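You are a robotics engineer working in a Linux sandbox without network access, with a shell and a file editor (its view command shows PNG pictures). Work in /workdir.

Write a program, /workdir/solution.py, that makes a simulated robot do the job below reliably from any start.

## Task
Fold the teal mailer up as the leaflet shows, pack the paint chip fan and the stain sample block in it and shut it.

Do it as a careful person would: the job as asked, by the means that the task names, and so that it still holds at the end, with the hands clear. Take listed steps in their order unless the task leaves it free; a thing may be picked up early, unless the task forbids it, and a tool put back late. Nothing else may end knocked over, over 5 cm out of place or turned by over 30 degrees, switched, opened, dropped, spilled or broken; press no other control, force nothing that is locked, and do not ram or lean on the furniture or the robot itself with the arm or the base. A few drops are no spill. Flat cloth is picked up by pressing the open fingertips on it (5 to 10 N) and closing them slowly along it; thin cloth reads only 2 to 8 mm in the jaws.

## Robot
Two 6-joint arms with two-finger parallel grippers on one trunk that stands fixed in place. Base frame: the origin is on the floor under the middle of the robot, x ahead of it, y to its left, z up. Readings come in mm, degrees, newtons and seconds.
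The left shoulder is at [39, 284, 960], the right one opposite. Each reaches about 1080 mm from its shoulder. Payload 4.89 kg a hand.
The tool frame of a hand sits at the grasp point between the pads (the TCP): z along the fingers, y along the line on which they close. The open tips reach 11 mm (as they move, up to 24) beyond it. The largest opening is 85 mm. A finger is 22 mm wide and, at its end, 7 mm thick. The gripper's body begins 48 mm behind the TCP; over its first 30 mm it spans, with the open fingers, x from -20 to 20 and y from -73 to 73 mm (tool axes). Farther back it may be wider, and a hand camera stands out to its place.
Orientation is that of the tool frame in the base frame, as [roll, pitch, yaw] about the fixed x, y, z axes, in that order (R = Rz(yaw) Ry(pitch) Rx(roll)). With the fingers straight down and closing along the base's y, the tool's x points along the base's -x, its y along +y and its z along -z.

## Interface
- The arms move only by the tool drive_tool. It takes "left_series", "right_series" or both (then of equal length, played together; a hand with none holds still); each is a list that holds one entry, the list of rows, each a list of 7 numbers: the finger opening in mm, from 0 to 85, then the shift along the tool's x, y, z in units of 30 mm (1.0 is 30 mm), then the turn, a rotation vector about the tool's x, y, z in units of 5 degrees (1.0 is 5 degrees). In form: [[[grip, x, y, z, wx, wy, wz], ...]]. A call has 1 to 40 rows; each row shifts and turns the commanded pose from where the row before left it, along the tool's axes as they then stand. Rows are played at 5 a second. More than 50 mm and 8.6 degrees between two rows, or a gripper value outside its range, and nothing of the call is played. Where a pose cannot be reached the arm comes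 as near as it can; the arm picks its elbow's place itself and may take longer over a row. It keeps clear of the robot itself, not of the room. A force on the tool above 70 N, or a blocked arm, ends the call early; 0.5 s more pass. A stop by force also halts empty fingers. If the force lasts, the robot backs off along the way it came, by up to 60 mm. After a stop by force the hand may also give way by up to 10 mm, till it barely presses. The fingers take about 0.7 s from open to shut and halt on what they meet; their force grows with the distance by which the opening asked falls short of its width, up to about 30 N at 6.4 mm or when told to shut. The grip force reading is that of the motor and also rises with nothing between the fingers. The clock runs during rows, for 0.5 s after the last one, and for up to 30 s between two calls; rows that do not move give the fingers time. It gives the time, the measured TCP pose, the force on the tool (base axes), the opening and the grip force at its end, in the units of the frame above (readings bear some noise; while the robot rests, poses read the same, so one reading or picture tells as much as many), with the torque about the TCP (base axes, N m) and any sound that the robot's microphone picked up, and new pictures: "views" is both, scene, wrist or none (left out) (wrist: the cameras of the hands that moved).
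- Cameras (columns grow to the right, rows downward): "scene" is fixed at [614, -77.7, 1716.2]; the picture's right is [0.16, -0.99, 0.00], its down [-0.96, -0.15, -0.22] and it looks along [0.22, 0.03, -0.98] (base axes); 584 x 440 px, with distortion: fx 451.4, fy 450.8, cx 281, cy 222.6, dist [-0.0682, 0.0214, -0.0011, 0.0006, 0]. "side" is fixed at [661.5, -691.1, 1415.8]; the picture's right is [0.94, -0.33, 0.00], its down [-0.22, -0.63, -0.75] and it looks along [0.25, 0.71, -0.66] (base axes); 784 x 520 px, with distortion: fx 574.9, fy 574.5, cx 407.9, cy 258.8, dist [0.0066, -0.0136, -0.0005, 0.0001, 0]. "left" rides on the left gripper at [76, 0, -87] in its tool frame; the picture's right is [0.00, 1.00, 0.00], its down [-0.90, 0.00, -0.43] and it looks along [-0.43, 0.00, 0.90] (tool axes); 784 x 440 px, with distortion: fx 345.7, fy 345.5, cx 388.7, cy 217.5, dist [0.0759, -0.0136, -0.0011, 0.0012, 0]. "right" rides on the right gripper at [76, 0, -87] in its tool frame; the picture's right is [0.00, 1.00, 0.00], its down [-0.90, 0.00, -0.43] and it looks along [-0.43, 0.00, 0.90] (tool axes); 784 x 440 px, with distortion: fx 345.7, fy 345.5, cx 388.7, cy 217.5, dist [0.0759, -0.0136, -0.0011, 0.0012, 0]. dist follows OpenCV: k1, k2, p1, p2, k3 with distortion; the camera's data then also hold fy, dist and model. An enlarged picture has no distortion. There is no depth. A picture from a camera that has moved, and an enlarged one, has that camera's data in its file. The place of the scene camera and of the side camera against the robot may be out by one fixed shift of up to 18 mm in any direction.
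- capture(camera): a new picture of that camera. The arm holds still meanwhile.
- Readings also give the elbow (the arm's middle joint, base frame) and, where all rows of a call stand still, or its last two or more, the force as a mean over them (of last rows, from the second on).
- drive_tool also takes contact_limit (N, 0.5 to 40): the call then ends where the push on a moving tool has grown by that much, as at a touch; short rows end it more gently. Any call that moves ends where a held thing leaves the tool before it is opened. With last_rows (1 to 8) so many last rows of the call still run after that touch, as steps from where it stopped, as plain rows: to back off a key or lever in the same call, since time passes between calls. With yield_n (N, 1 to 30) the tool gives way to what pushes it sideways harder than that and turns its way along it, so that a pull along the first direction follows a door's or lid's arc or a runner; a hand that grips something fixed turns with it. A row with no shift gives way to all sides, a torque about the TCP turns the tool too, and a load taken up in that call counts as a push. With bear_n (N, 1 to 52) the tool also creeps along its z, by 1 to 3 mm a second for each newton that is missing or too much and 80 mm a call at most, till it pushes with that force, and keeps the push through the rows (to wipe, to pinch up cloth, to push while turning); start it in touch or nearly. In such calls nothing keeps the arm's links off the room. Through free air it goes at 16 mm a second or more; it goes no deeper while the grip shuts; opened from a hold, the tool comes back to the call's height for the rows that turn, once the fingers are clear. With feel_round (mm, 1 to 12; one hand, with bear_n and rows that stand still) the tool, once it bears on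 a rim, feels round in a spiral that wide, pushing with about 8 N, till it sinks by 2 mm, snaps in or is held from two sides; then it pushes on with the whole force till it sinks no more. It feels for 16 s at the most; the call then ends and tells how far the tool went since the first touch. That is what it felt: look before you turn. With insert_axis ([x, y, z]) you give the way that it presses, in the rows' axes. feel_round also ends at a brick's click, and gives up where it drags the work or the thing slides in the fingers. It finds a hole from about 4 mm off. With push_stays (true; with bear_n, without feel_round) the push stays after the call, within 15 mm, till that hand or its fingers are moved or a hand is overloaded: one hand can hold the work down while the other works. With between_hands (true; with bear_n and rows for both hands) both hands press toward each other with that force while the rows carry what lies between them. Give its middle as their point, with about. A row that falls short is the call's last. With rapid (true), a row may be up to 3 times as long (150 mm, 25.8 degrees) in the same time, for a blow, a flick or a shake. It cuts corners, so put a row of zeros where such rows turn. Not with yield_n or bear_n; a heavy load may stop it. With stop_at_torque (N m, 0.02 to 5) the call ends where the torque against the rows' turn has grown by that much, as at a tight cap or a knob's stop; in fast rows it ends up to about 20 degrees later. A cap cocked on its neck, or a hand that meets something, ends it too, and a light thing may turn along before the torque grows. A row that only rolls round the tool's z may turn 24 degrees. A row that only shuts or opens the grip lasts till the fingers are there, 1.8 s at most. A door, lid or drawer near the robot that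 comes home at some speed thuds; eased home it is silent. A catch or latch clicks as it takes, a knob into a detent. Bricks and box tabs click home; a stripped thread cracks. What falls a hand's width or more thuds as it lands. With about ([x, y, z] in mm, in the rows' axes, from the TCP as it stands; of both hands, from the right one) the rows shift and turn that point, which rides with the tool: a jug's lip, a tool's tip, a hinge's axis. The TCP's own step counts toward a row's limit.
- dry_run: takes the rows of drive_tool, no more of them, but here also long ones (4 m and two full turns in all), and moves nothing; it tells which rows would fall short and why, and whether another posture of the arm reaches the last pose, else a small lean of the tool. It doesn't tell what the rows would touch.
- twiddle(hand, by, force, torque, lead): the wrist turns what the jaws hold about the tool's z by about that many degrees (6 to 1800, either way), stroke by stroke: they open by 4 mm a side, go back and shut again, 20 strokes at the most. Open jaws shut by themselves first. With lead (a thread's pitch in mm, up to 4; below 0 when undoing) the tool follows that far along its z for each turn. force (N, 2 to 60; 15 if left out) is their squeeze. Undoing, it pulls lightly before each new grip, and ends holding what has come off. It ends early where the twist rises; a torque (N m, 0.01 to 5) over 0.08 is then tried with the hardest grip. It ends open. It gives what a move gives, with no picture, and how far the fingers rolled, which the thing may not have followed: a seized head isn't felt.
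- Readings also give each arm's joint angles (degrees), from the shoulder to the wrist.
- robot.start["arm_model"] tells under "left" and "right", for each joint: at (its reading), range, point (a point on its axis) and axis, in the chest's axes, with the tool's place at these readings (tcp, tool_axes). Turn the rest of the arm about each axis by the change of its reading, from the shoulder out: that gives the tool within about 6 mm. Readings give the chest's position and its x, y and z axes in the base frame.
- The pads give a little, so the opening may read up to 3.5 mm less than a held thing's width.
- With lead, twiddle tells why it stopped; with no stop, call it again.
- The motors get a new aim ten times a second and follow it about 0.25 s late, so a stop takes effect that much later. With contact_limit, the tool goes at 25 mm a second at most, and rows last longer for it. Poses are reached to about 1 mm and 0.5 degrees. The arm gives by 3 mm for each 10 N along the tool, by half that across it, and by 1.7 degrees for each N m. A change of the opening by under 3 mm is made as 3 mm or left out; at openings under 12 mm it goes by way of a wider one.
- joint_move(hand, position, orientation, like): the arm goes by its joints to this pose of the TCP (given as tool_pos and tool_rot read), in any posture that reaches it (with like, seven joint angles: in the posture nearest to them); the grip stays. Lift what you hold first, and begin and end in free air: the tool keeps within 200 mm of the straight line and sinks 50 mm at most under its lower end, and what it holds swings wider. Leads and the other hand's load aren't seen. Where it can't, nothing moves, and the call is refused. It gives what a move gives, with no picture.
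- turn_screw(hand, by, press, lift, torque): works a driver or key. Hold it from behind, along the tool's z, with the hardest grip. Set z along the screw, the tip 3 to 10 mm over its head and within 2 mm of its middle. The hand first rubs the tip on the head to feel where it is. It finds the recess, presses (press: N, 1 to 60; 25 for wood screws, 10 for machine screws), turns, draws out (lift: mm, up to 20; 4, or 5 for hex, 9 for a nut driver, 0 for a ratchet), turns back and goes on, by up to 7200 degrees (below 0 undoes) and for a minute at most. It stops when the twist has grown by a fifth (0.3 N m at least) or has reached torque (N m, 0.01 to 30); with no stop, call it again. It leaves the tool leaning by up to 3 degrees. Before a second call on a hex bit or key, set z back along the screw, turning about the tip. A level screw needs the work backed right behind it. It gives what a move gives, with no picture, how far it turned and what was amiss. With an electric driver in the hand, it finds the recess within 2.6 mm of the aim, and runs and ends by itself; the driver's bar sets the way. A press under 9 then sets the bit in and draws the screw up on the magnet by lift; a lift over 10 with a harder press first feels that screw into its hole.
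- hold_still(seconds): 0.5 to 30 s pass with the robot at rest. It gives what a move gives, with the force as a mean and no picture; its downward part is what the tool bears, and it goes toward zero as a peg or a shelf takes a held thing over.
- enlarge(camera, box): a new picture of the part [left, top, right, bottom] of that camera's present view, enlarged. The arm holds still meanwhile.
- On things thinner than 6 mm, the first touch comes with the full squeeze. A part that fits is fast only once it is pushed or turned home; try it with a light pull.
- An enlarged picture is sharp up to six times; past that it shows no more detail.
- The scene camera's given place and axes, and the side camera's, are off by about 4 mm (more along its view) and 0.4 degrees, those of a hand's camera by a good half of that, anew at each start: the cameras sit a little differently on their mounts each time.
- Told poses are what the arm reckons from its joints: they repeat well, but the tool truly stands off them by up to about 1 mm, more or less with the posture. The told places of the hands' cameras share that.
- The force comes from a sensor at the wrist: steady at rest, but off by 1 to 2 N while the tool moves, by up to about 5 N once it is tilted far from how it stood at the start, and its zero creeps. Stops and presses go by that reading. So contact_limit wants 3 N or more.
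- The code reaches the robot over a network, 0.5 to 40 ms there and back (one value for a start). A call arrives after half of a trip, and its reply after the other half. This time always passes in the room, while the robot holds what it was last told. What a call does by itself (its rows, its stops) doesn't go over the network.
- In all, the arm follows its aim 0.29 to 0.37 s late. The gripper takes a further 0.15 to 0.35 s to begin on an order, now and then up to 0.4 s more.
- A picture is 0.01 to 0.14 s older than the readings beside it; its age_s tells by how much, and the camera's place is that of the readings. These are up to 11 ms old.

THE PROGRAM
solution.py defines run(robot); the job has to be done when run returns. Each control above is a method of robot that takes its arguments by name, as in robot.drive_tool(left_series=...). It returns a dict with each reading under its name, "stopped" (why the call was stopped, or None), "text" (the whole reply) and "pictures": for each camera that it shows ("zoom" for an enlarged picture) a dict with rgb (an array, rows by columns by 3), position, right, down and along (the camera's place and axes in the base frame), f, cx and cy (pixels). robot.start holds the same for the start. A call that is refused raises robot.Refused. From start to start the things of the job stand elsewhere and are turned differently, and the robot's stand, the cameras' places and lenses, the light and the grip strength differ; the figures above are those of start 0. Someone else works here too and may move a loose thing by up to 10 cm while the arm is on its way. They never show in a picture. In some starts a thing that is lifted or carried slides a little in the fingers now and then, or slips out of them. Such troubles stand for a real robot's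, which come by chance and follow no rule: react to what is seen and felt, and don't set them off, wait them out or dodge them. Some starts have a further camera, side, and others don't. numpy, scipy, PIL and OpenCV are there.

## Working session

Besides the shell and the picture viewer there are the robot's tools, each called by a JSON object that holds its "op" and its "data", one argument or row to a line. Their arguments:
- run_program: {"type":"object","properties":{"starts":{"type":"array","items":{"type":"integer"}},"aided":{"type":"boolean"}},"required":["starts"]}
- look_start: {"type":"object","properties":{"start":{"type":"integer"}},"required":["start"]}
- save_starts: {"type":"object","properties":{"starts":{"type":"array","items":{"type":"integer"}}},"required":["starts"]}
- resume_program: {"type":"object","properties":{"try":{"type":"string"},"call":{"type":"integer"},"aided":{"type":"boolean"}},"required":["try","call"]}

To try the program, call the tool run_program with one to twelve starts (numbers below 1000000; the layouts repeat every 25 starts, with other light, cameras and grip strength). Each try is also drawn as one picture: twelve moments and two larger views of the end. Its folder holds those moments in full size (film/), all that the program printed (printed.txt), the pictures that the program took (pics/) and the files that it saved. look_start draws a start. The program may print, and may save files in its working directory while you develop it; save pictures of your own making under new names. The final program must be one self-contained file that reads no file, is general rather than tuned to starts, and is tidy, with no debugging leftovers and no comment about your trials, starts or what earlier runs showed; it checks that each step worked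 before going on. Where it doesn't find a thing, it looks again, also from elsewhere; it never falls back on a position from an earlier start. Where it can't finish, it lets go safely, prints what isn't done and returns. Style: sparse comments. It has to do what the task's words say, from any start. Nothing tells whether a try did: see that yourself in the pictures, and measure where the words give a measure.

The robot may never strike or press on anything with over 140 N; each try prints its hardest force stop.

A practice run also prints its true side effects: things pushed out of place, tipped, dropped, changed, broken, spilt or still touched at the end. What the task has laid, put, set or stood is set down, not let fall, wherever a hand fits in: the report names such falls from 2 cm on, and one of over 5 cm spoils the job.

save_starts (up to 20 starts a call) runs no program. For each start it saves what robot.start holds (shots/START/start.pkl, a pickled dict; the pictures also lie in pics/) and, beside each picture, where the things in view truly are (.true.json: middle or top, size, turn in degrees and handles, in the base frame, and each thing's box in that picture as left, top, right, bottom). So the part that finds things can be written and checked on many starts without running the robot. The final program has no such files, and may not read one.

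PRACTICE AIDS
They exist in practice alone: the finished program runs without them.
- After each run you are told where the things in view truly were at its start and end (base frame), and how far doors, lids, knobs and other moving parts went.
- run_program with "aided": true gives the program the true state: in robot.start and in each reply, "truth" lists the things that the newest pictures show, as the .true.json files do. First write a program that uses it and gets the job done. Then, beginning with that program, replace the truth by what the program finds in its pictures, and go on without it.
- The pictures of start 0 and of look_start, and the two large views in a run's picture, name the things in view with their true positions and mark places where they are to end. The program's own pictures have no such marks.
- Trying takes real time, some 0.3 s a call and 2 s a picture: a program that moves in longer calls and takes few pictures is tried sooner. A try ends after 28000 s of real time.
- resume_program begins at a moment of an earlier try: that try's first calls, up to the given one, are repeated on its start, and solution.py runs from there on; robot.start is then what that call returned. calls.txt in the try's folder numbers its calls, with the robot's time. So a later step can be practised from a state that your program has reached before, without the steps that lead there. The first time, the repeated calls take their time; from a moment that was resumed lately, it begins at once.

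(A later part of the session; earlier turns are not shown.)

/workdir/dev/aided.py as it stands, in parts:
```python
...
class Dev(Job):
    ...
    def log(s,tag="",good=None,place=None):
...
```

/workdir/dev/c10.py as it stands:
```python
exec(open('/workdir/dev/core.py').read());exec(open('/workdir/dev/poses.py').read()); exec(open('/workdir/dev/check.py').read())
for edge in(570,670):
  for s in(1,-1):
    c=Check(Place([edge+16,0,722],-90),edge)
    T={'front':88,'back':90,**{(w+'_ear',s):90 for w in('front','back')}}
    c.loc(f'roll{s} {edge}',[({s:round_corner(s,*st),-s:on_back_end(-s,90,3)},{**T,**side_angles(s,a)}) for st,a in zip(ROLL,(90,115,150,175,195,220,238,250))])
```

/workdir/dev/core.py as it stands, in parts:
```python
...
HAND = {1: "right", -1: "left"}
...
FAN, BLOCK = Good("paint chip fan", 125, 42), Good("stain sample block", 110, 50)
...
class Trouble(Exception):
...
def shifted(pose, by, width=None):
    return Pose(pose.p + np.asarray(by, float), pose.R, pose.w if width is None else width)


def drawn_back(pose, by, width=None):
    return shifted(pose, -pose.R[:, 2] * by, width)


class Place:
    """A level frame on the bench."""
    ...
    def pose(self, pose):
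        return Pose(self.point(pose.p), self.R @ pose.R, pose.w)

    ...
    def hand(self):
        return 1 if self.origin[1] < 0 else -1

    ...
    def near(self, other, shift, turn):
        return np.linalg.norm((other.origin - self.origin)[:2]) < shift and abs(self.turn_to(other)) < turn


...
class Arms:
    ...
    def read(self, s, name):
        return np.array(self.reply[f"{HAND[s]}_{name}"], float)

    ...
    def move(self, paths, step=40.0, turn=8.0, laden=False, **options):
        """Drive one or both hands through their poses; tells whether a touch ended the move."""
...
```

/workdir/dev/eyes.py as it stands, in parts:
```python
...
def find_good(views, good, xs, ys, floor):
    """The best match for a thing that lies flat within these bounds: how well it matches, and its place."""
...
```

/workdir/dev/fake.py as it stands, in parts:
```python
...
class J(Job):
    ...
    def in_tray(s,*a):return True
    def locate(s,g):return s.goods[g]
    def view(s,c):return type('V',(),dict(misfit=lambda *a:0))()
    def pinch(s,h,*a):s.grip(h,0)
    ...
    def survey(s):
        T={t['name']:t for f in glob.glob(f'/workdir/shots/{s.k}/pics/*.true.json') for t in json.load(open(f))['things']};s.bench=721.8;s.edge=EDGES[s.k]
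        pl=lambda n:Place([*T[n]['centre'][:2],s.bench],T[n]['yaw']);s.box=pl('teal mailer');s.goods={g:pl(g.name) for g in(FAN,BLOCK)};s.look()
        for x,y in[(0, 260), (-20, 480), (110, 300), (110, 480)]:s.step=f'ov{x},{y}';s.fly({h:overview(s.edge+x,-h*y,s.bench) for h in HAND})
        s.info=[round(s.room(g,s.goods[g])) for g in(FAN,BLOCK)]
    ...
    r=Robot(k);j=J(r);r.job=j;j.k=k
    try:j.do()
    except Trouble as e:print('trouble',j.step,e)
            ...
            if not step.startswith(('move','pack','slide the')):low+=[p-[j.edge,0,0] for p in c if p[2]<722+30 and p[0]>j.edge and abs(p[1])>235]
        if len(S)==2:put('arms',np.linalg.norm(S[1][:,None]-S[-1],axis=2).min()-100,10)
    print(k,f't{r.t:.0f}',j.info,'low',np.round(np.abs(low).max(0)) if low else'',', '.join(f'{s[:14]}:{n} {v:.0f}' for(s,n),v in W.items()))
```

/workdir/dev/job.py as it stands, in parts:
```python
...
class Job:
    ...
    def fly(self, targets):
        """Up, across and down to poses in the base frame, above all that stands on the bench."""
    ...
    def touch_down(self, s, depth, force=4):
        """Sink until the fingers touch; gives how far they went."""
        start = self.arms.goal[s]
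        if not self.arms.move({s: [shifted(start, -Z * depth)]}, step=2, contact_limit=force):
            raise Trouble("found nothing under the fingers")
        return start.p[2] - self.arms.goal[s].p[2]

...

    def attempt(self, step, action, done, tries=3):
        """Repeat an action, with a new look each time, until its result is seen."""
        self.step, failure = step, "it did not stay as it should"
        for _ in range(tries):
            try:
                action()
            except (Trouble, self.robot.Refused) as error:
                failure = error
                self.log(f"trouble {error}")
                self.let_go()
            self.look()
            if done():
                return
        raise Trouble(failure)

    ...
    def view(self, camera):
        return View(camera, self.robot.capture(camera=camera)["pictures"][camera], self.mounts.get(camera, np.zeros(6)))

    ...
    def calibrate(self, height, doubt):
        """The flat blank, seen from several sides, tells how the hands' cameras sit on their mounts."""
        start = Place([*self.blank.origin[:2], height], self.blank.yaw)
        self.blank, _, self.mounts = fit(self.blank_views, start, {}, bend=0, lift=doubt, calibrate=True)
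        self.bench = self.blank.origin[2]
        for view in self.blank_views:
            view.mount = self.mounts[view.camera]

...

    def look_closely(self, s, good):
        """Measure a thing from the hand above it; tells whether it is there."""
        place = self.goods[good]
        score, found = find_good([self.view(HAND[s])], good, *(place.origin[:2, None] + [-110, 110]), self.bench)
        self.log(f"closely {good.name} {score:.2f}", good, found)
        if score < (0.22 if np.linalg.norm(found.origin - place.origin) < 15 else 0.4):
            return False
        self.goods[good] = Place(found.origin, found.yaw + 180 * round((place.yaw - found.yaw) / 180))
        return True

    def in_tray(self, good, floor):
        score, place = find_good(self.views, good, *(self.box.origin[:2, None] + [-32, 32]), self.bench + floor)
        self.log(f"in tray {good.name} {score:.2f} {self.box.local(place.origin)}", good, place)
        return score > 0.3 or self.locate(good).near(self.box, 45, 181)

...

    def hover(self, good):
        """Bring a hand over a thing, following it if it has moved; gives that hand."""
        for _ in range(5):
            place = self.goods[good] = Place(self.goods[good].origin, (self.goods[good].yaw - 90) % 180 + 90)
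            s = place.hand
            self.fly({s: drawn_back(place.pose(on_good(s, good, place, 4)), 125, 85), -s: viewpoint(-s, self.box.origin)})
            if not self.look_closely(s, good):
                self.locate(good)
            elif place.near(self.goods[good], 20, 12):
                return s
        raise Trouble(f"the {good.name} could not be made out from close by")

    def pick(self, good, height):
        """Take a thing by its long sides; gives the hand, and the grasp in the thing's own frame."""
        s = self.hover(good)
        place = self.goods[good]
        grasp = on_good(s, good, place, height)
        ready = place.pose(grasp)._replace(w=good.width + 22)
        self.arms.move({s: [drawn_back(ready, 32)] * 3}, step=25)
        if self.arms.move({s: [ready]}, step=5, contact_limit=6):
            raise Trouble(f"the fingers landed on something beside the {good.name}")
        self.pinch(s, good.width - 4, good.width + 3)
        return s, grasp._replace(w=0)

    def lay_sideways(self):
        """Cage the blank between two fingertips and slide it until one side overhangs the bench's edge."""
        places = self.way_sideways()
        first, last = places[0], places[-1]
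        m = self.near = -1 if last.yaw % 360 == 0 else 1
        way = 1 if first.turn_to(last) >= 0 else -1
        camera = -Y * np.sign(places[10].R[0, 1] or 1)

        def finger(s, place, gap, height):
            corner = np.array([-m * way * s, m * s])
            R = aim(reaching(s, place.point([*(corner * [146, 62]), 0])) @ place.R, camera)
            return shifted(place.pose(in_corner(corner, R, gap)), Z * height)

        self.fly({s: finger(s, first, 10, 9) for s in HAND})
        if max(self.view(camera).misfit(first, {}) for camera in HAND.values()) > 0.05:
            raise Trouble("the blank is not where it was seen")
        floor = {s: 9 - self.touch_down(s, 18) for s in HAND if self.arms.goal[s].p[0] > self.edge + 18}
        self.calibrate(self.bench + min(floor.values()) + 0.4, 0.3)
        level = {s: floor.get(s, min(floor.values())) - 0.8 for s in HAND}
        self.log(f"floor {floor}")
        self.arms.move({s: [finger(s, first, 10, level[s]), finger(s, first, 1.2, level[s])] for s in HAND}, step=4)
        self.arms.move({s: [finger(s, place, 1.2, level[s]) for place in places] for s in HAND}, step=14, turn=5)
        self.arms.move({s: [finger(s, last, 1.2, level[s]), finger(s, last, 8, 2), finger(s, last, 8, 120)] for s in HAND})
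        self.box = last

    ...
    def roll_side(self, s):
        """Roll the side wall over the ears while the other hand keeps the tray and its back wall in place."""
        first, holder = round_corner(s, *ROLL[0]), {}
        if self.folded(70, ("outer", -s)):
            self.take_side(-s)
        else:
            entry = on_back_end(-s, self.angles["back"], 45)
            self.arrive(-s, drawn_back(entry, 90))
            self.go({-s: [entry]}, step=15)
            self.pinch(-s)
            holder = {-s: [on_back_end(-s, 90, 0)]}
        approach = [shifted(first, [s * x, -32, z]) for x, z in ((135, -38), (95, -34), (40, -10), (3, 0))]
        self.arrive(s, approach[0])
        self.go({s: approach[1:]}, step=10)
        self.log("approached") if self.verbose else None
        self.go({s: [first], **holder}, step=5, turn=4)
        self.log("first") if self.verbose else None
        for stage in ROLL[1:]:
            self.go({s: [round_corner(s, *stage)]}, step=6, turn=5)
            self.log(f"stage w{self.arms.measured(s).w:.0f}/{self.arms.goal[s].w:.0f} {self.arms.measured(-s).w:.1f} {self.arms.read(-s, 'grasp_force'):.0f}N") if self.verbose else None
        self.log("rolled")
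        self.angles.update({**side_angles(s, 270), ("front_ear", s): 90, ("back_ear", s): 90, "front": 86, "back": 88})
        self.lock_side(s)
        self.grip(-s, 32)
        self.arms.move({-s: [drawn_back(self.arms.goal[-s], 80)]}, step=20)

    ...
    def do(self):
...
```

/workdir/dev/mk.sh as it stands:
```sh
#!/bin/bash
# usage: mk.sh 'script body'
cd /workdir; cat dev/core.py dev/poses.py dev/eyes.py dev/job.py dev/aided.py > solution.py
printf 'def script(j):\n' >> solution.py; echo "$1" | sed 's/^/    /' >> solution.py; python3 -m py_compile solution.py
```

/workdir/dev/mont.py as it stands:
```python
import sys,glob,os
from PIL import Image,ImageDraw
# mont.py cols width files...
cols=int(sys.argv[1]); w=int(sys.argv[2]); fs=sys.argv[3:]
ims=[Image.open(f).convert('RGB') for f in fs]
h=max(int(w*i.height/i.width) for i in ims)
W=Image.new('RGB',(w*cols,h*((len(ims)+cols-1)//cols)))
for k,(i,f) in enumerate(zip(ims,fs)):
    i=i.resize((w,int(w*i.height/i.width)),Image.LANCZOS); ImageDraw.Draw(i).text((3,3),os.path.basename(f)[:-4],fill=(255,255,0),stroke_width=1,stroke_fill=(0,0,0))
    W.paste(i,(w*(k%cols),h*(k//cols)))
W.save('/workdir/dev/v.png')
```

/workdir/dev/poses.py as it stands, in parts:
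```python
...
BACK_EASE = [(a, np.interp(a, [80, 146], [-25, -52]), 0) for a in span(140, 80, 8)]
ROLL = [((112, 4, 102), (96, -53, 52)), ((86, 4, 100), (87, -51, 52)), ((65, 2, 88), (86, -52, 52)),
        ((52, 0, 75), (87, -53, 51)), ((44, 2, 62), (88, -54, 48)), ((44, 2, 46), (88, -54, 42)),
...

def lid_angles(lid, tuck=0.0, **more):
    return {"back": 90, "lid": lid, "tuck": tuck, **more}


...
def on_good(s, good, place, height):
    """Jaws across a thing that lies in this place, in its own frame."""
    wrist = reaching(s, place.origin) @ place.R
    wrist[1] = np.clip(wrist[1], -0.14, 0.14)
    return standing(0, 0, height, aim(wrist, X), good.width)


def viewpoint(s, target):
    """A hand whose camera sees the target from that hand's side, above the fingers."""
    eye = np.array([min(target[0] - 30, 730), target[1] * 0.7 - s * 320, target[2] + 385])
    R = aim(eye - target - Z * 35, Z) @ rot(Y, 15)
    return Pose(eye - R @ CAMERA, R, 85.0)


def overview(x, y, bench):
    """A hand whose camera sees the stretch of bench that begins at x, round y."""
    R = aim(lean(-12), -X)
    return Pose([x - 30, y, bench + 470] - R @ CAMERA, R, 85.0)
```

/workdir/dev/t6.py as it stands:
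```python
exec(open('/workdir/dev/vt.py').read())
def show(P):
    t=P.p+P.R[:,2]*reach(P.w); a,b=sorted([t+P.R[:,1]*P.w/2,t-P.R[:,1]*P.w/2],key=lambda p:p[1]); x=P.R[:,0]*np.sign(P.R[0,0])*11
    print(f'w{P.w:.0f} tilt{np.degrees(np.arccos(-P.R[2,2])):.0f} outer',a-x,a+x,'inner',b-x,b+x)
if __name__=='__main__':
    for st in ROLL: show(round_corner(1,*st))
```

```bash
cd /workdir; cat runs/041_start23/log.txt | cut -c1-150
```

```text
[91 t244] approached|[-3 -3] -1 F=57 B=55 L=-18 rFE=85 rBE=84 rO=82 rT=6 rI=5
[92 t246] first|r[ 7 -2  4]|l[-3  4  0]|[-4 -1] -1 rO=84 rT=5 rI=5
[93 t248] stage w74/73 3.2 33N|r[16 -6  5]|l[-15   6  -1]|[-9  0] -1 rO=87 rT=13 rI=11
  [94] stopped in row 5 (right hand): the held thing left the tool; the comma
[95 t252] stage w69/68 2.8 33N|r[ 4 -3  1]|[-6  1] -0 F=87 rT=45 rI=11
[96 t253] stage w69/68 2.8 33N|[-6  1] -0 F=86 rT=68 rI=11
[97 t254] stage w73/73 2.8 33N|[-6  2] 0 F=82 rT=82 rI=13
[98 t256] stage w71/71 2.8 33N|r[ 3 -3  3]|[-6  2] 0 F=83 rI=36
  [99] stopped in row 2 (right hand): the held thing left the tool; the comma
[100 t258] stage w58/58 2.8 33N|[-5  0] -0 F=84 rI=48
[101 t260] stage w44/44 2.8 33N|[-5  0] -0 F=85 rT=96 rI=63
[101 t260] rolled|[-5  0] -0 F=85 rT=96 rI=63
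[101 t260] trouble x|[-5  0] -0 F=85 rT=96 rI=63
TROUBLE roll the right wall x
```

View /workdir/runs/040_start15/film.png

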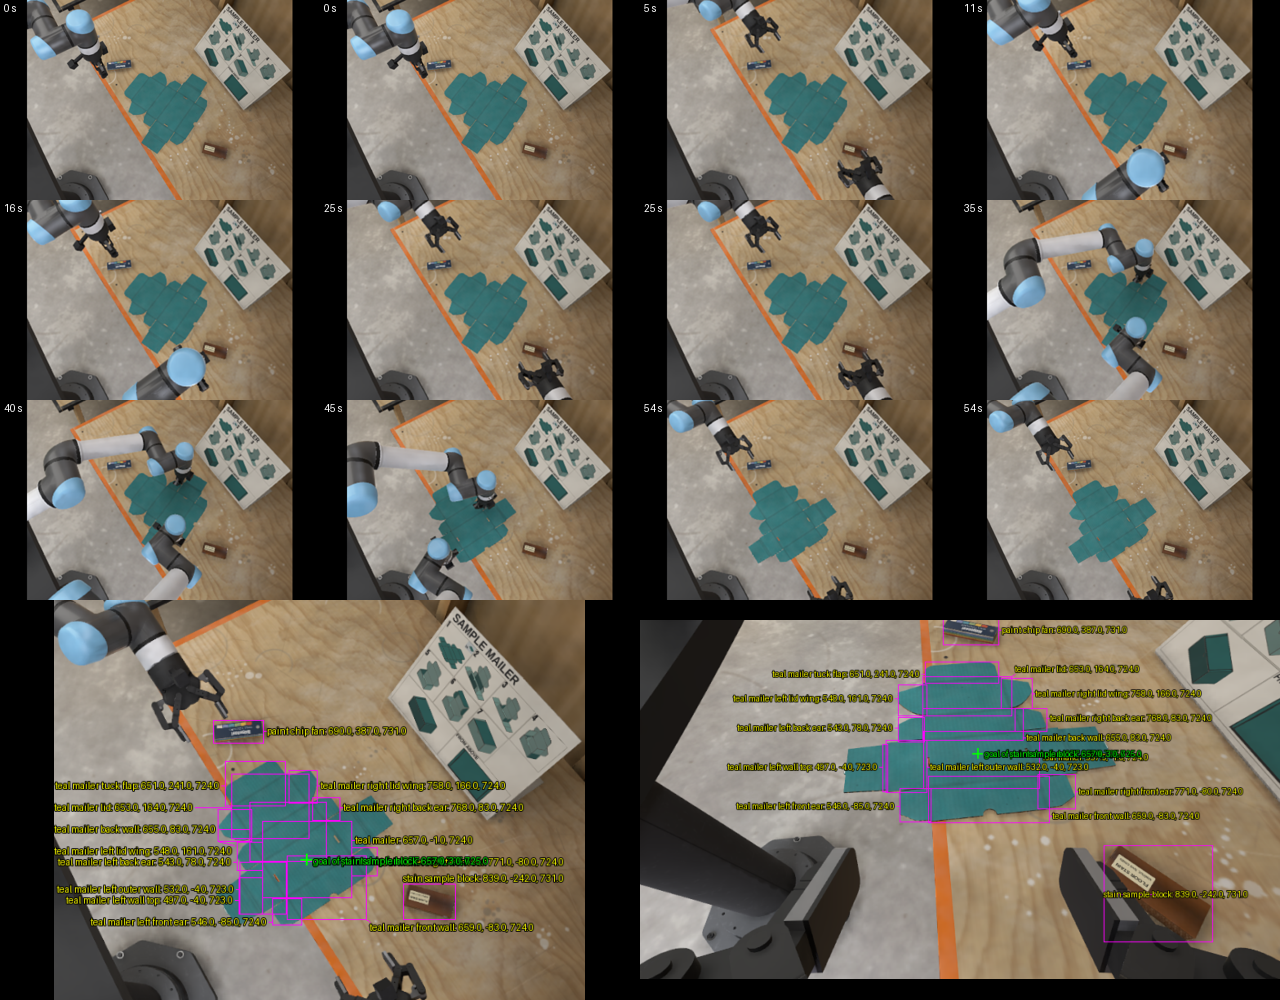

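```bash
cd /workdir; sed -n 12,16p runs/040_start15/calls.txt | cut -c1-100; cat > dev/c11.py <<'EOF'
src=open('/workdir/dev/fake.py').read()
src=src.replace("def locate(s,g):return s.goods[g]","def locate(s,g):\n        s.fly({h:overview(s.edge,-h*260,s.bench) for h in HAND}); return s.goods[g]")
src=src.replace("-100,10)","-100,LIM)").replace("try:j.do()","try:j.survey();j.locate(FAN);j.step='slide the';j.lay_sideways()").replace("s.step=f'ov{x},{y}';s.fly({h:overview(s.edge+x,-h*y,s.bench) for h in HAND})","pass")
LIM=150
exec(src)
EOF
python3 dev/c11.py $(seq 0 24) 2>&1 | cut -c1-150
dev/mk.sh "resume(j,'040_start15',18,'x'); j.robot.n=23; A=j.arms; mv=A.move; first=j.box
def move(paths,**kw):
    n=len(paths[1])
    if n<10: r=mv(paths,**kw); j.log('m'); return r
    for i,pl in enumerate(j.ws):
        mv({s:[paths[s][i]] for s in paths},**kw); j.box=pl; j.log(f'{pl.origin[:2].round()} {pl.yaw:.0f} z{A.measured(1).p[2]-721.8-24.1:.1f} {A.measured(-1).p[2]-721.8-24.1:.1f} f{A.force(1).round()}{A.force(-1).round()}')
j.ws=j.way_sideways(); A.move=move; j.fly=lambda *a:None; j.view=lambda c:type('V',(),dict(misfit=lambda *a:0))(); j.calibrate=lambda *a:None
td=iter([6.7,5.3]); j.touch_down=lambda *a:next(td); j.bench=721.1; j.lay_sideways()"
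```

```text
12 16.0 s capture
13 16.0 s capture
14 18.6 s drive_tool
15 24.9 s drive_tool
16 27.3 s drive_tool
0 t26 [65, 0] low  
1 t25 [12, 0] low  
2 t26 [43, 0] low  
3 t25 [248, 0] low  
4 t25 [47, 33] low  
5 t29 [17, 0] low  
6 t26 [5, 48] low  
7 t27 [47, 73] low  
8 t26 [5, 47] low  
9 t26 [7, 78] low  
10 t25 [40, 28] low  
11 t26 [32, 79] low  
12 t26 [84, 33] low  
13 t26 [25, 99] low  
14 t25 [18, 58] low  
15 t25 [53, 53] low  
16 t26 [59, 0] low  
17 t26 [0, 39] low  
18 t26 [78, 0] low  
19 t26 [36, 40] low  
20 t26 [0, 0] low  
21 t27 [75, 133] low  
22 t31 [65, 36] low  
23 t24 [72, 90] low  
24 t26 [63, 85] low  
```

{"op": "resume_program", "data": {
  "try": "040_start15",
  "call": 23,
  "aided": true
}}

```text
start 15: the program ran to its end; ended at 60 s after 20 calls; force stops 0; side effects: none; picture: runs/042_start15/film.png
truly, at the start (base frame, mm): teal mailer middle [798.0, 17.0, 723.0], turned 22.0 degrees; paint chip fan middle [690.0, 387.0, 731.0], turned 155.0 degrees; teal mailer inside top [797.0, 20.0, 725.0], turned 22.0 degrees; stain sample block middle [839.0, -242.0, 731.0], turned 131.0 degrees; teal mailer tuck flap middle [707.0, 241.0, 723.0], turned to -0.0 degrees (shut 90.0, open 0.0); teal mailer left lid wing middle [639.0, 129.0, 723.0], turned to 0.0 degrees (shut 90.0, open 0.0); teal mailer lid middle [736.0, 169.0, 723.0], turned to -0.0 degrees (shut 90.0, open 0.0); teal mailer left back ear middle [663.0, 50.0, 723.0], turned to 0.0 degrees (shut 90.0, open 0.0); teal mailer back wall middle [767.0, 94.0, 723.0], turned to -0.0 degrees (shut 90.0, open 0.0); teal mailer right lid wing middle [834.0, 208.0, 723.0], turned to 0.0 degrees (shut 90.0, open 0.0); teal mailer left outer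 wall middle [682.0, -30.0, 723.0], turned to -0.0 degrees (shut 90.0, open 0.0); teal mailer left wall top middle [650.0, -43.0, 723.0], turned to -0.0 degrees (shut 90.0, open 0.0); teal mailer left inner wall middle [618.0, -56.0, 723.0], turned to -0.0 degrees (shut 90.0, open 0.0); teal mailer right back ear middle [872.0, 135.0, 723.0], turned to 0.0 degrees (shut 90.0, open 0.0)
truly, at the end (base frame, mm): teal mailer middle [655.0, 0.0, 724.0], turned 2.0 degrees; paint chip fan middle [690.0, 387.0, 731.0], turned 155.0 degrees; teal mailer inside top [655.0, 4.0, 725.0], turned 2.0 degrees; stain sample block middle [839.0, -242.0, 731.0], turned 131.0 degrees; teal mailer right back ear middle [765.0, 86.0, 724.0], turned to -0.0 degrees (shut 90.0, open 0.0); teal mailer left inner wall middle [461.0, -6.0, 723.0], turned to 0.0 degrees (shut 90.0, open 0.0); teal mailer right outer wall middle [780.0, 5.0, 724.0], turned to 0.0 degrees (shut 90.0, open 0.0); teal mailer left wall top middle [495.0, -5.0, 723.0], turned to 0.0 degrees (shut 90.0, open 0.0); teal mailer left front ear middle [545.0, -85.0, 724.0], turned to 0.0 degrees (shut 90.0, open 0.0); teal mailer right wall top middle [815.0, 6.0, 724.0], turned to 0.0 degrees (shut 90.0, open 0.0); teal mailer left outer wall middle [530.0, -4.0, 723.0], turned to -0.3 degrees (shut 90.0, open 0.0); teal mailer right lid wing middle [754.0, 168.0, 724.0], turned to 0.0 degrees (shut 90.0, open 0.0); teal mailer right inner wall middle [849.0, 7.0, 724.0], turned to 0.0 degrees (shut 90.0, open 0.0); teal mailer back wall middle [652.0, 84.0, 724.0], turned to 0.0 degrees (shut 90.0, open 0.0); teal mailer right front ear middle [770.0, -77.0, 724.0], turned to 0.0 degrees (shut 90.0, open 0.0);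 teal mailer lid middle [649.0, 165.0, 724.0], turned to -0.0 degrees (shut 90.0, open 0.0)
truly, parts that move: teal mailer tuck flap turns from 90 (shut) to 0 (open) degrees: -0 at the start, -0 to -0 on the way, -0 at the end; teal mailer left lid wing turns from 90 (shut) to 0 (open) degrees: 0 at the start, 0 to 0 on the way, 0 at the end; teal mailer lid turns from 90 (shut) to 0 (open) degrees: -0 at the start, -0 to -0 on the way, -0 at the end; teal mailer left back ear turns from 90 (shut) to 0 (open) degrees: 0 at the start, 0 to 0 on the way, 0 at the end; teal mailer back wall turns from 90 (shut) to 0 (open) degrees: -0 at the start, -0 to -0 on the way, 0 at the end; teal mailer right lid wing turns from 90 (shut) to 0 (open) degrees: 0 at the start, 0 to 0 on the way, 0 at the end; teal mailer left outer wall turns from 90 (shut) to 0 (open) degrees: -0 at the start, -0.3 to -0 on the way, -0.3 at the end; teal mailer left wall top turns from 90 (shut) to 0 (open) degrees: -0 at the start, -0 to -0 on the way, 0 at the end
DONE
```

```bash
cd /workdir; cat runs/042_start15/log.txt | cut -c1-150
```

```text
[23 t0] floor {1: 2.3, -1: 3.7}|[-1  2] -0 
[24 t40] m|[-1  2] -0 
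[25 t41] [799.  16.] 23 z1.1 0.3 f[-1. -2.  4.][ 1.  1. -0.]|[-1  2] -0 
[26 t42] [774.  16.] 23 z1.1 2.4 f[2. 0. 4.][ 2. -0.  4.]|[ 5 -2] -0 
[27 t43] [749.  16.] 23 z1.0 2.4 f[ 3. -0.  4.][4. 1. 5.]|r[ 2 -1  4]|l[ 4 -1  5]|[ 9 -2] -1 
[28 t44] [724.  16.] 23 z1.3 2.7 f[ 4. -1.  6.][3. 0. 5.]|r[ 3 -3  6]|l[ 3 -1  5]|[14 -4] -1 
[29 t45] [700.  16.] 23 z0.9 2.6 f[ 4. -0.  5.][3. 0. 5.]|r[ 3 -1  5]|l[ 3 -1  5]|[18 -5] -1 
[30 t46] [700.  16.] 23 z0.9 2.5 f[ 3. -0.  6.][3. 0. 5.]|r[ 3 -1  6]|l[ 3 -1  5]|[18 -5] -1 
[31 t47] [693.  14.] 21 z0.8 2.6 f[ 3. -1.  5.][3. 2. 6.]|r[ 3 -2  5]|l[3 0 6]|[20 -5] -1 
[32 t48] [686.  13.] 19 z1.0 2.5 f[ 3. -1.  5.][2. 2. 5.]|r[ 3 -2  5]|l[2 2 5]|[21 -6] -0 
[33 t50] [680.  12.] 17 z0.3 2.5 f[ 0. -0.  0.][2. 2. 5.]|l[2 1 5]|[21 -5] -0 
[34 t51] [673.  10.] 15 z-0.2 2.8 f[ 1. -1.  0.][2. 1. 5.]|l[2 1 5]|[22 -5] 0 
[35 t52] [666.   9.] 13 z0.2 2.4 f[ 0. -0. -0.][1. 2. 4.]|[22 -5] 0 
[36 t53] [660.   8.] 11 z0.1 2.6 f[0. 0. 0.][2. 2. 4.]|[23 -4] 0 
[37 t54] [653.   7.] 9 z0.4 2.5 f[ 0. -0. -0.][2. 2. 4.]|l[3 1 4]|[25 -5] 0 
[38 t55] [646.   5.] 8 z0.5 2.7 f[ 1. -1. -0.][1. 2. 2.]|[27 -4] 1 
[39 t55] [640.   4.] 6 z0.8 2.8 f[ 1. -0.  0.][2. 2. 2.]|[28 -3] 1 
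[40 t56] [633.   3.] 4 z0.5 2.6 f[ 0. -1. -0.][2. 2. 3.]|[30 -2] 1 
[41 t57] [626.   1.] 2 z0.6 2.8 f[1. 0. 0.][2. 1. 2.]|[32 -1] 2 
[42 t58] [620.   0.] 0 z1.0 2.7 f[ 0. -0. -0.][2. 2. 3.]|[34  0] 2 
[43 t60] m|[36  0] 2 
```

```bash
cd /workdir; dev/mk.sh "resume(j,'040_start15',18,'x'); j.robot.n=23; A=j.arms; mv=A.move; first=j.box
def rep(t): j.log(f'{t} z{A.measured(1).p[2]-721.8-24.1:.1f} {A.measured(-1).p[2]-721.8-24.1:.1f} L{first.local(A.measured(-1).p)[:2]} R{first.local(A.measured(1).p)[:2]} w{A.measured(-1).w} f{A.force(1).round()}{A.force(-1).round()}')
rep('start')
def move(paths,**kw):
    n=len(paths[1])
    if n<10: r=mv(paths,**kw); rep('m'); j.robot.enlarge(camera='left',box=[290,230,490,400]); return r
    for i in range(1,5):
        mv({s:[between(paths[s][0],paths[s][1],i/8)] for s in paths},**kw); rep(i)
    j.robot.enlarge(camera='left',box=[290,230,490,400]); raise Trouble('x')
A.move=move; j.fly=lambda *a:None; j.view=lambda c:type('V',(),dict(misfit=lambda *a:0))(); j.calibrate=lambda *a:None
td=iter([6.7,5.3]); j.touch_down=lambda *a:next(td); j.bench=721.1; j.lay_sideways()"
```

```text
(no output)
```

{"op": "resume_program", "data": {
  "try": "040_start15",
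  "call": 23,
  "aided": true
}}

```text
start 15: the program ran to its end; ended at 44 s after 7 calls; force stops 0; side effects: wj mailer right back ear is still touched; wj mailer left side is still touched; picture: runs/043_start15/film.png
truly, at the start (base frame, mm): teal mailer middle [798.0, 17.0, 723.0], turned 22.0 degrees; paint chip fan middle [690.0, 387.0, 731.0], turned 155.0 degrees; teal mailer inside top [797.0, 20.0, 725.0], turned 22.0 degrees; stain sample block middle [839.0, -242.0, 731.0], turned 131.0 degrees; teal mailer tuck flap middle [707.0, 241.0, 723.0], turned to -0.0 degrees (shut 90.0, open 0.0); teal mailer left lid wing middle [639.0, 129.0, 723.0], turned to 0.0 degrees (shut 90.0, open 0.0); teal mailer lid middle [736.0, 169.0, 723.0], turned to -0.0 degrees (shut 90.0, open 0.0); teal mailer left back ear middle [663.0, 50.0, 723.0], turned to 0.0 degrees (shut 90.0, open 0.0); teal mailer back wall middle [767.0, 94.0, 723.0], turned to -0.0 degrees (shut 90.0, open 0.0); teal mailer right lid wing middle [834.0, 208.0, 723.0], turned to 0.0 degrees (shut 90.0, open 0.0); teal mailer left outer wall middle [682.0, -30.0, 723.0], turned to -0.0 degrees (shut 90.0, open 0.0); teal mailer left wall top middle [650.0, -43.0, 723.0], turned to -0.0 degrees (shut 90.0, open 0.0); teal mailer left inner wall middle [618.0, -56.0, 723.0], turned to -0.0 degrees (shut 90.0, open 0.0); teal mailer right back ear middle [872.0, 135.0, 723.0], turned to 0.0 degrees (shut 90.0, open 0.0)
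truly, at the end (base frame, mm): teal mailer middle [789.0, 15.0, 724.0], turned 22.0 degrees; paint chip fan middle [690.0, 387.0, 731.0], turned 155.0 degrees; teal mailer inside top [787.0, 19.0, 725.0], turned 22.0 degrees; stain sample block middle [839.0, -242.0, 731.0], turned 131.0 degrees; teal mailer right back ear middle [861.0, 133.0, 723.0], turned to -0.0 degrees (shut 90.0, open 0.0); teal mailer left front ear middle [716.0, -103.0, 724.0], turned to 0.0 degrees (shut 90.0, open 0.0); teal mailer left wall top middle [641.0, -46.0, 724.0], turned to 0.0 degrees (shut 90.0, open 0.0); teal mailer left outer wall middle [673.0, -33.0, 724.0], turned to -0.0 degrees (shut 90.0, open 0.0); teal mailer right wall top middle [936.0, 76.0, 724.0], turned to 0.0 degrees (shut 90.0, open 0.0); teal mailer right outer wall middle [904.0, 63.0, 724.0], turned to 0.0 degrees (shut 90.0, open 0.0); teal mailer left inner wall middle [610.0, -59.0, 724.0], turned to -0.0 degrees (shut 90.0, open 0.0); teal mailer right inner wall middle [968.0, 89.0, 724.0], turned to 0.0 degrees (shut 90.0, open 0.0); teal mailer right lid wing middle [823.0, 207.0, 724.0], turned to 0.0 degrees (shut 90.0, open 0.0); teal mailer back wall middle [757.0, 92.0, 724.0], turned to -0.0 degrees (shut 90.0, open 0.0); teal mailer front wall middle [820.0, -61.0, 724.0], turned to 0.0 degrees (shut 90.0, open 0.0); teal mailer left back ear middle [653.0, 47.0, 724.0], turned to 0.0 degrees (shut 90.0, open 0.0)
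truly, parts that move: teal mailer tuck flap turns from 90 (shut) to 0 (open) degrees: -0 at the start, -0 to -0 on the way, -0 at the end; teal mailer left lid wing turns from 90 (shut) to 0 (open) degrees: 0 at the start, 0 to 0 on the way, 0 at the end; teal mailer lid turns from 90 (shut) to 0 (open) degrees: -0 at the start, -0 to -0 on the way, -0 at the end; teal mailer left back ear turns from 90 (shut) to 0 (open) degrees: 0 at the start, 0 to 0 on the way, 0 at the end; teal mailer back wall turns from 90 (shut) to 0 (open) degrees: -0 at the start, -0 to -0 on the way, -0 at the end; teal mailer right lid wing turns from 90 (shut) to 0 (open) degrees: 0 at the start, 0 to 0 on the way, 0 at the end; teal mailer left outer wall turns from 90 (shut) to 0 (open) degrees: -0 at the start, -0 to -0 on the way, -0 at the end; teal mailer left wall top turns from 90 (shut) to 0 (open) degrees: -0 at the start, -0 to -0 on the way, 0 at the end
TROUBLE find the mailer x
```

```bash
cd /workdir; cat runs/043_start15/log.txt | cut -c1-170; ls runs/043_start15/pics | tail; python3 dev/mont.py 2 600 $(ls runs/043_start15/pics/*zoom*.png)
```

```text
[23 t0] start z1.2 0.0 L[152.2  74.6] R[-153.3  -72.8] w0.0 f[-1. -1.  1.][1. 0. 1.]|[-1  2] -0 
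[23 t0] floor {1: 2.3, -1: 3.7}|[-1  2] -0 
[24 t40] m z1.1 0.3 L[143.7  65.2] R[-144.8  -65.6] w0.0 f[-1. -2.  4.][ 1.  1. -1.]|[-1  2] -0 
[26 t41] 1 z1.1 0.1 L[141.2  67.1] R[-146.5  -64.3] w0.0 f[ 3. -1.  4.][1. 0. 0.]|[-2  1] -0 
[27 t42] 2 z1.1 0.7 L[138.4  67.2] R[-149.   -62.9] w0.0 f[ 3. -1.  3.][ 1. -0.  0.]|[-4  1] -0 
[28 t43] 3 z1.1 0.5 L[135.1  68.7] R[-152.2  -61.3] w0.0 f[ 2. -0.  4.][ 1. -0.  1.]|[-8  3] -0 
[29 t44] 4 z1.2 0.4 L[132.4  70. ] R[-154.7  -60.4] w0.0 f[2. 0. 5.][1. 0. 1.]|r[ 2 -1  5]|[-10   3] -0 
TROUBLE find the mailer x
032_zoom.json
032_zoom.png
038_zoom.json
038_zoom.png
```

View /workdir/dev/v.png

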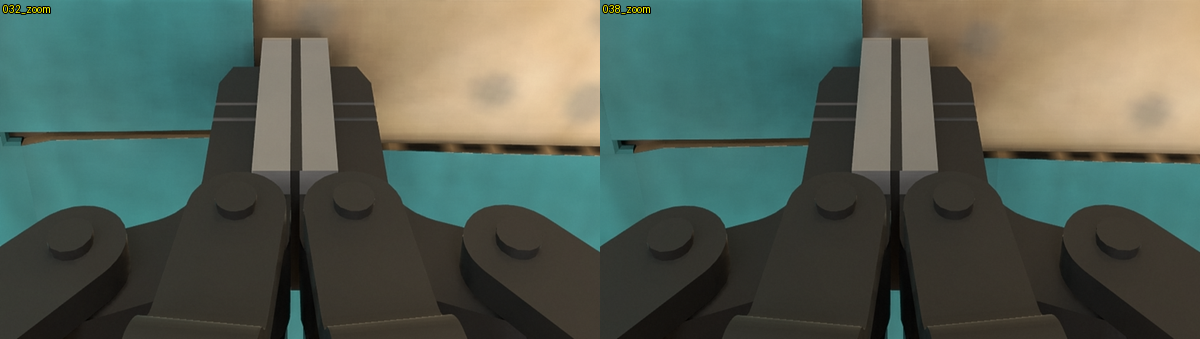

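```bash
cd /workdir; dev/mk.sh "r=j.robot.start; print(r['text'][:1500]); j.robot.capture(camera='scene')"
```

```text
(no output)
```

{"op": "resume_program", "data": {
  "try": "040_start15",
  "call": 14,
  "aided": true
}}

```text
start 15: the program ran to its end; ended at 19 s after 1 calls; force stops 0; side effects: none; picture: runs/044_start15/film.png
truly, at the start (base frame, mm): teal mailer middle [798.0, 17.0, 723.0], turned 22.0 degrees; paint chip fan middle [690.0, 387.0, 731.0], turned 155.0 degrees; teal mailer inside top [797.0, 20.0, 725.0], turned 22.0 degrees; stain sample block middle [839.0, -242.0, 731.0], turned 131.0 degrees; teal mailer tuck flap middle [707.0, 241.0, 723.0], turned to -0.0 degrees (shut 90.0, open 0.0); teal mailer left lid wing middle [639.0, 129.0, 723.0], turned to 0.0 degrees (shut 90.0, open 0.0); teal mailer lid middle [736.0, 169.0, 723.0], turned to -0.0 degrees (shut 90.0, open 0.0); teal mailer left back ear middle [663.0, 50.0, 723.0], turned to 0.0 degrees (shut 90.0, open 0.0); teal mailer back wall middle [767.0, 94.0, 723.0], turned to -0.0 degrees (shut 90.0, open 0.0); teal mailer right lid wing middle [834.0, 208.0, 723.0], turned to 0.0 degrees (shut 90.0, open 0.0); teal mailer left outer wall middle [682.0, -30.0, 723.0], turned to -0.0 degrees (shut 90.0, open 0.0); teal mailer left wall top middle [650.0, -43.0, 723.0], turned to -0.0 degrees (shut 90.0, open 0.0); teal mailer left inner wall middle [618.0, -56.0, 723.0], turned to -0.0 degrees (shut 90.0, open 0.0); teal mailer right back ear middle [872.0, 135.0, 723.0], turned to 0.0 degrees (shut 90.0, open 0.0)
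truly, at the end (base frame, mm): teal mailer middle [798.0, 17.0, 723.0], turned 22.0 degrees; paint chip fan middle [690.0, 387.0, 731.0], turned 155.0 degrees; teal mailer inside top [797.0, 20.0, 725.0], turned 22.0 degrees; stain sample block middle [839.0, -242.0, 731.0], turned 131.0 degrees; teal mailer left back ear middle [663.0, 50.0, 723.0], turned to 0.0 degrees (shut 90.0, open 0.0); teal mailer front wall middle [829.0, -60.0, 723.0], turned to 0.0 degrees (shut 90.0, open 0.0); teal mailer left front ear middle [724.0, -101.0, 723.0], turned to -0.0 degrees (shut 90.0, open 0.0); teal mailer left outer wall middle [682.0, -30.0, 723.0], turned to -0.0 degrees (shut 90.0, open 0.0); teal mailer left lid wing middle [639.0, 129.0, 723.0], turned to 0.0 degrees (shut 90.0, open 0.0); teal mailer left wall top middle [650.0, -43.0, 723.0], turned to -0.0 degrees (shut 90.0, open 0.0); teal mailer back wall middle [767.0, 94.0, 723.0], turned to -0.0 degrees (shut 90.0, open 0.0); teal mailer left inner wall middle [618.0, -56.0, 723.0], turned to -0.0 degrees (shut 90.0, open 0.0); teal mailer lid middle [736.0, 169.0, 723.0], turned to -0.0 degrees (shut 90.0, open 0.0); teal mailer right front ear middle [933.0, -17.0, 723.0], turned to -0.0 degrees (shut 90.0, open 0.0); teal mailer right outer wall middle [914.0, 64.0, 723.0], turned to -0.0 degrees (shut 90.0, open 0.0); teal mailer tuck flap middle [707.0, 241.0, 723.0], turned to -0.0 degrees (shut 90.0, open 0.0)
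truly, parts that move: teal mailer tuck flap turns from 90 (shut) to 0 (open) degrees: -0 at the start, -0 to -0 on the way, -0 at the end; teal mailer left lid wing turns from 90 (shut) to 0 (open) degrees: 0 at the start, 0 to 0 on the way, 0 at the end; teal mailer lid turns from 90 (shut) to 0 (open) degrees: -0 at the start, -0 to -0 on the way, -0 at the end; teal mailer left back ear turns from 90 (shut) to 0 (open) degrees: 0 at the start, 0 to 0 on the way, 0 at the end; teal mailer back wall turns from 90 (shut) to 0 (open) degrees: -0 at the start, -0 to -0 on the way, -0 at the end; teal mailer right lid wing turns from 90 (shut) to 0 (open) degrees: 0 at the start, 0 to 0 on the way, 0 at the end; teal mailer left outer wall turns from 90 (shut) to 0 (open) degrees: -0 at the start, -0 to -0 on the way, -0 at the end; teal mailer left wall top turns from 90 (shut) to 0 (open) degrees: -0 at the start, -0 to -0 on the way, -0 at the end
clock: 18.6
left_tool_pos: [664.1, 48.9, 1048.3]
left_tool_rot: [177.7, 4.2, 141.7]
left_ft_force: [1.5, 0.4, -0.3]
left_wrist_torque: [-0.01, 0.14, 0.02]
left_width: 21.6
left_grasp_force: 0.1
left_joint angles: [21.1, 26.4, 0.0, 72.2, 103.3, 91.0, -17.2]
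left_elbow: [234.1, 345.0, 1340.9]
left hand out of reach, approached as far as the arm can: row 10 (row 10: the arm would meet the other arm; short by 23.0 mm and 4.0 degrees)
right_tool_pos: [768.0, -46.1, 1048.6]
right_tool_rot: [161.1, 8.7, 141.8]
right_ft_force: [1.8, -2.2, -2.1]
right_wrist_torque: [0.34, 0.08, 0.1]
right_width: 21.2
right_grasp_force: 0.0
right_joint angles: [17.0, 31.8, 0.0, 70.1, 122.4, 86.2, 54.5]
right_elbow: [272.0, -348.0, 1321.0]
right hand out of reach, approached as far as the arm can: row 10 (row 10: the arm would meet the other arm; short by 30.0 mm and 5.0 degrees)
left joints allow a turn about the tool's z of: [150.0, -190.0]
right joints allow a turn about the tool's z of: [120.0, -230.0]
chest position: [0.9, 0.2, 960.0]
chest axes: [[1.0, 0.0001, -0.0009], [-0.0001, 1.0, -0.0002], [0.0009, 0.0002, 1.0]]
stops so far: 1
stopped in row 10 (left hand): the arm was blocked (arm near the other arm); the commanded pose is now the measured one
DONE
```

```bash
cd /workdir; cp $(ls runs/044_start15/pics/*scene*.png | tail -1) dev/v.png
```

```text
(no output)
```

View /workdir/dev/v.png

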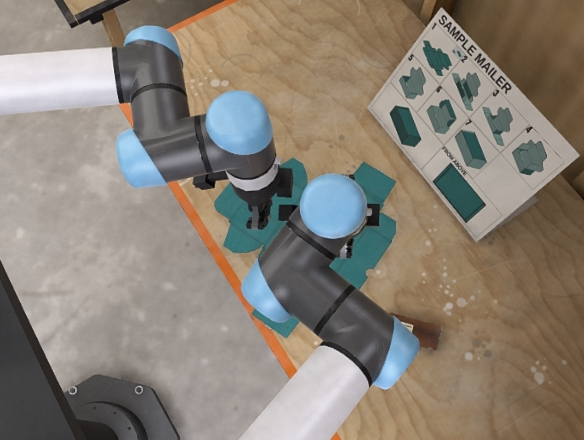

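```bash
cd /workdir; python3 - <<'EOF'
j=open('dev/job.py').read()
def rep(a,b):
    global j
    assert j.count(a)==1,(a,j.count(a)); j=j.replace(a,b)
rep("m = self.near = -1 if last.yaw % 360 == 0 else 1","m = self.near = -1 if last.R[0, 0] > 0 else 1")
a=j.index("        floor = {s: 9 - self.touch_down"); b=j.index("        self.box = last")
j=j[:a]+'''        floor = {s: self.touch_down(s, 18) - finger(s, first, 10, 0).p[2]
                 for s in HAND if self.arms.goal[s].p[0] > self.edge + 18}
        self.calibrate(first.origin[2] + np.mean(list(floor.values())), 0.3)
        level = {s: floor.get(s, min(floor.values())) - 2 for s in HAND}
        self.log(f"floor {np.array(list(floor.values())) + first.origin[2] - 721.8}")
        self.arms.move({s: [finger(s, first, 10, level[s]), finger(s, first, 1.2, level[s])] for s in HAND}, step=4)
        self.arms.move({s: [finger(s, place, 1.2, level[s]) for place in places] for s in HAND}, step=8, turn=3)
        self.arms.move({s: [finger(s, last, 8, level[s]), finger(s, last, 8, 12), finger(s, last, 8, 120)] for s in HAND})
'''+j[b:]
rep('''"""Sink until the fingers touch; gives how far they went."""
        start = self.arms.goal[s]
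        if not self.arms.move({s: [shifted(start, -Z * depth)]}, step=2, contact_limit=force):
            raise Trouble("found nothing under the fingers")
        return start.p[2] - self.arms.goal[s].p[2]''','''"""Sink until the fingers touch; gives the hand's height there."""
        if not self.arms.move({s: [shifted(self.arms.goal[s], -Z * depth)]}, step=2, contact_limit=force):
            raise Trouble("found nothing under the fingers")
        return self.arms.goal[s].p[2]''')
rep("approach = [shifted(first, [s * x, -32, z]) for x, z in ((135, -38), (95, -34), (40, -10), (3, 0))]",
    "approach = [shifted(first, [s * x, -38, z]) for x, z in ((135, -38), (95, -34), (42, -12), (2, -6))]")
a=j.index("    def look_closely"); b=j.index("    def in_tray")
j=j[:a]+'''    def look_closely(self, s, good):
        """Measure a thing anew from the hand above it; tells whether it is to be seen."""
        place = self.goods[good]
        score, found = find_good([self.view(HAND[s])], good, *(place.origin[:2, None] + [-110, 110]), self.bench)
        self.log(f"closely {good.name} {score:.2f}", good, found)
        if score < (0.22 if np.linalg.norm(found.origin - place.origin) < 15 else 0.4):
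            return False
        self.goods[good] = Place(found.origin, found.yaw + 180 * round((place.yaw - found.yaw) / 180))
        return True

'''+j[b:]
a=j.index("    def hover"); b=j.index("    def pick")
j=j[:a]+'''    def hover(self, good):
        """Bring a hand low over a thing, following it if it is moved meanwhile; gives that hand."""
        for _ in range(6):
            place = self.goods[good] = Place(self.goods[good].origin, (self.goods[good].yaw - 90) % 180 + 90)
            s = place.hand
            self.fly({s: drawn_back(place.pose(on_good(s, good, place, 4)), 125, 85), -s: viewpoint(-s, self.box.origin)})
            if not self.look_closely(s, good):
                self.locate(good)
            elif place.near(self.goods[good], 20, 12):
                place = self.goods[good]
                self.arms.move({s: [drawn_back(place.pose(on_good(s, good, place, 4)), 30, 85)] * 3}, step=25)
                if self.look_closely(s, good) and place.near(self.goods[good], 8, 6):
                    return s
        raise Trouble(f"the {good.name} could not be made out from close by")

'''+j[b:]
rep("self.arms.move({s: [drawn_back(ready, 32)] * 3}, step=25)","self.arms.move({s: [drawn_back(ready, 28)] * 2})")
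rep("def attempt(self, step, action, done, tries=3):","def attempt(self, step, action, done, tries=4):")
open('dev/job.py','w').write(j)
p=open('dev/poses.py').read()
a=p.index('ROLL = ['); b=p.index('def lid_angles')
p=p[:a]+'''ROLL = [((112, 4, 102), (89, -55, 52)), ((86, 4, 100), (84, -52, 52)), ((64, 2, 88), (84, -52.5, 52)),
        ((51, 0, 75), (85.5, -53, 51)), ((43, 2, 62), (86.5, -54, 48)), ((43, 2, 46), (86.5, -54, 42)),
        ((51, -10, 34), (87, -55, 32)), ((59, -22, 25), (87.5, -56, 25))]


'''+p[b:]
open('dev/poses.py','w').write(p)
EOF
python3 dev/t6.py; python3 dev/c10.py | head -2
dev/mk.sh "resume(j,'040_start23',86,'x'); s=1; A=j.arms
def rep(t): j.log(f'{t} w{A.measured(s).w:.1f} z{j.box.local(A.measured(s).p)[2]-24:.1f}')
rep('start'); j.robot.n=119; j.go({s:[squeezing(s,0)]*4},step=4); rep('sq')
for d in (3,6,9):
    j.go({s:[shifted(squeezing(s,0),-Z*d)]*2},step=1); rep(d)
j.go({s:[squeezing(s,0)]*2},step=3); rep('up')"; sed -n 117,121p runs/040_start23/calls.txt
```

```text
w81 tilt38 outer [ 78.8 -51.   52. ] [ 99.2 -59.   52. ] inner [101.8   8.  102. ] [122.2   0.  102. ]
w74 tilt41 outer [ 73.  -51.6  52. ] [ 95.  -52.4  52. ] inner [ 75.    4.4 100. ] [ 97.    3.6 100. ]
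w68 tilt32 outer [ 73.7 -56.3  52. ] [ 94.3 -48.7  52. ] inner [53.7 -1.8 88. ] [74.3  5.8 88. ]
w68 tilt21 outer [ 76.3 -59.   51. ] [ 94.7 -47.   51. ] inner [41.8 -6.  75. ] [60.2  6.  75. ]
w72 tilt11 outer [ 77.8 -60.7  48. ] [ 95.2 -47.3  48. ] inner [34.3 -4.7 62. ] [51.7  8.7 62. ]
w71 tilt3 outer [ 77.8 -60.7  42. ] [ 95.2 -47.3  42. ] inner [34.3 -4.7 46. ] [51.7  8.7 46. ]
w58 tilt2 outer [ 78.4 -61.9  32. ] [ 95.6 -48.1  32. ] inner [ 42.4 -16.9  34. ] [59.6 -3.1 34. ]
w44 tilt0 outer [ 79.1 -63.1  25. ] [ 95.9 -48.9  25. ] inner [ 50.6 -29.1  25. ] [ 67.4 -14.9  25. ]
roll1 570[8]: R tip/inner+ -2@1, R knuckle/inner+ 3@0, R tip/front -3@3, R tip/front_ear+ -3@2, R tip/outer+ -4@5, L tip/back 0@0, L tip/back_ear- 0@0, L knuckle/back_ear- 1@0, R tip/top+ -0@5, R knuckle/outer+ 1@7, R knuckle/front 2@7, R knuckle/front_ear+ 4@7, R knuckle/top+ 2@7
roll-1 570[8]: R tip/back 0@0, R tip/back_ear+ 0@0, R knuckle/back_ear+ 1@0, L tip/front -3@3, L tip/front_ear- -3@2, L tip/outer- -4@5, L tip/inner- -1@1, L knuckle/inner- 3@0, L tip/top- -0@5, L knuckle/outer- 1@7, L knuckle/front 2@7, L knuckle/front_ear- 4@7, L knuckle/top- 2@7
117 294.7 s drive_tool
118 296.5 s drive_tool
119 297.7 s drive_tool
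120 299.1 s drive_tool
121 302.8 s drive_tool
```

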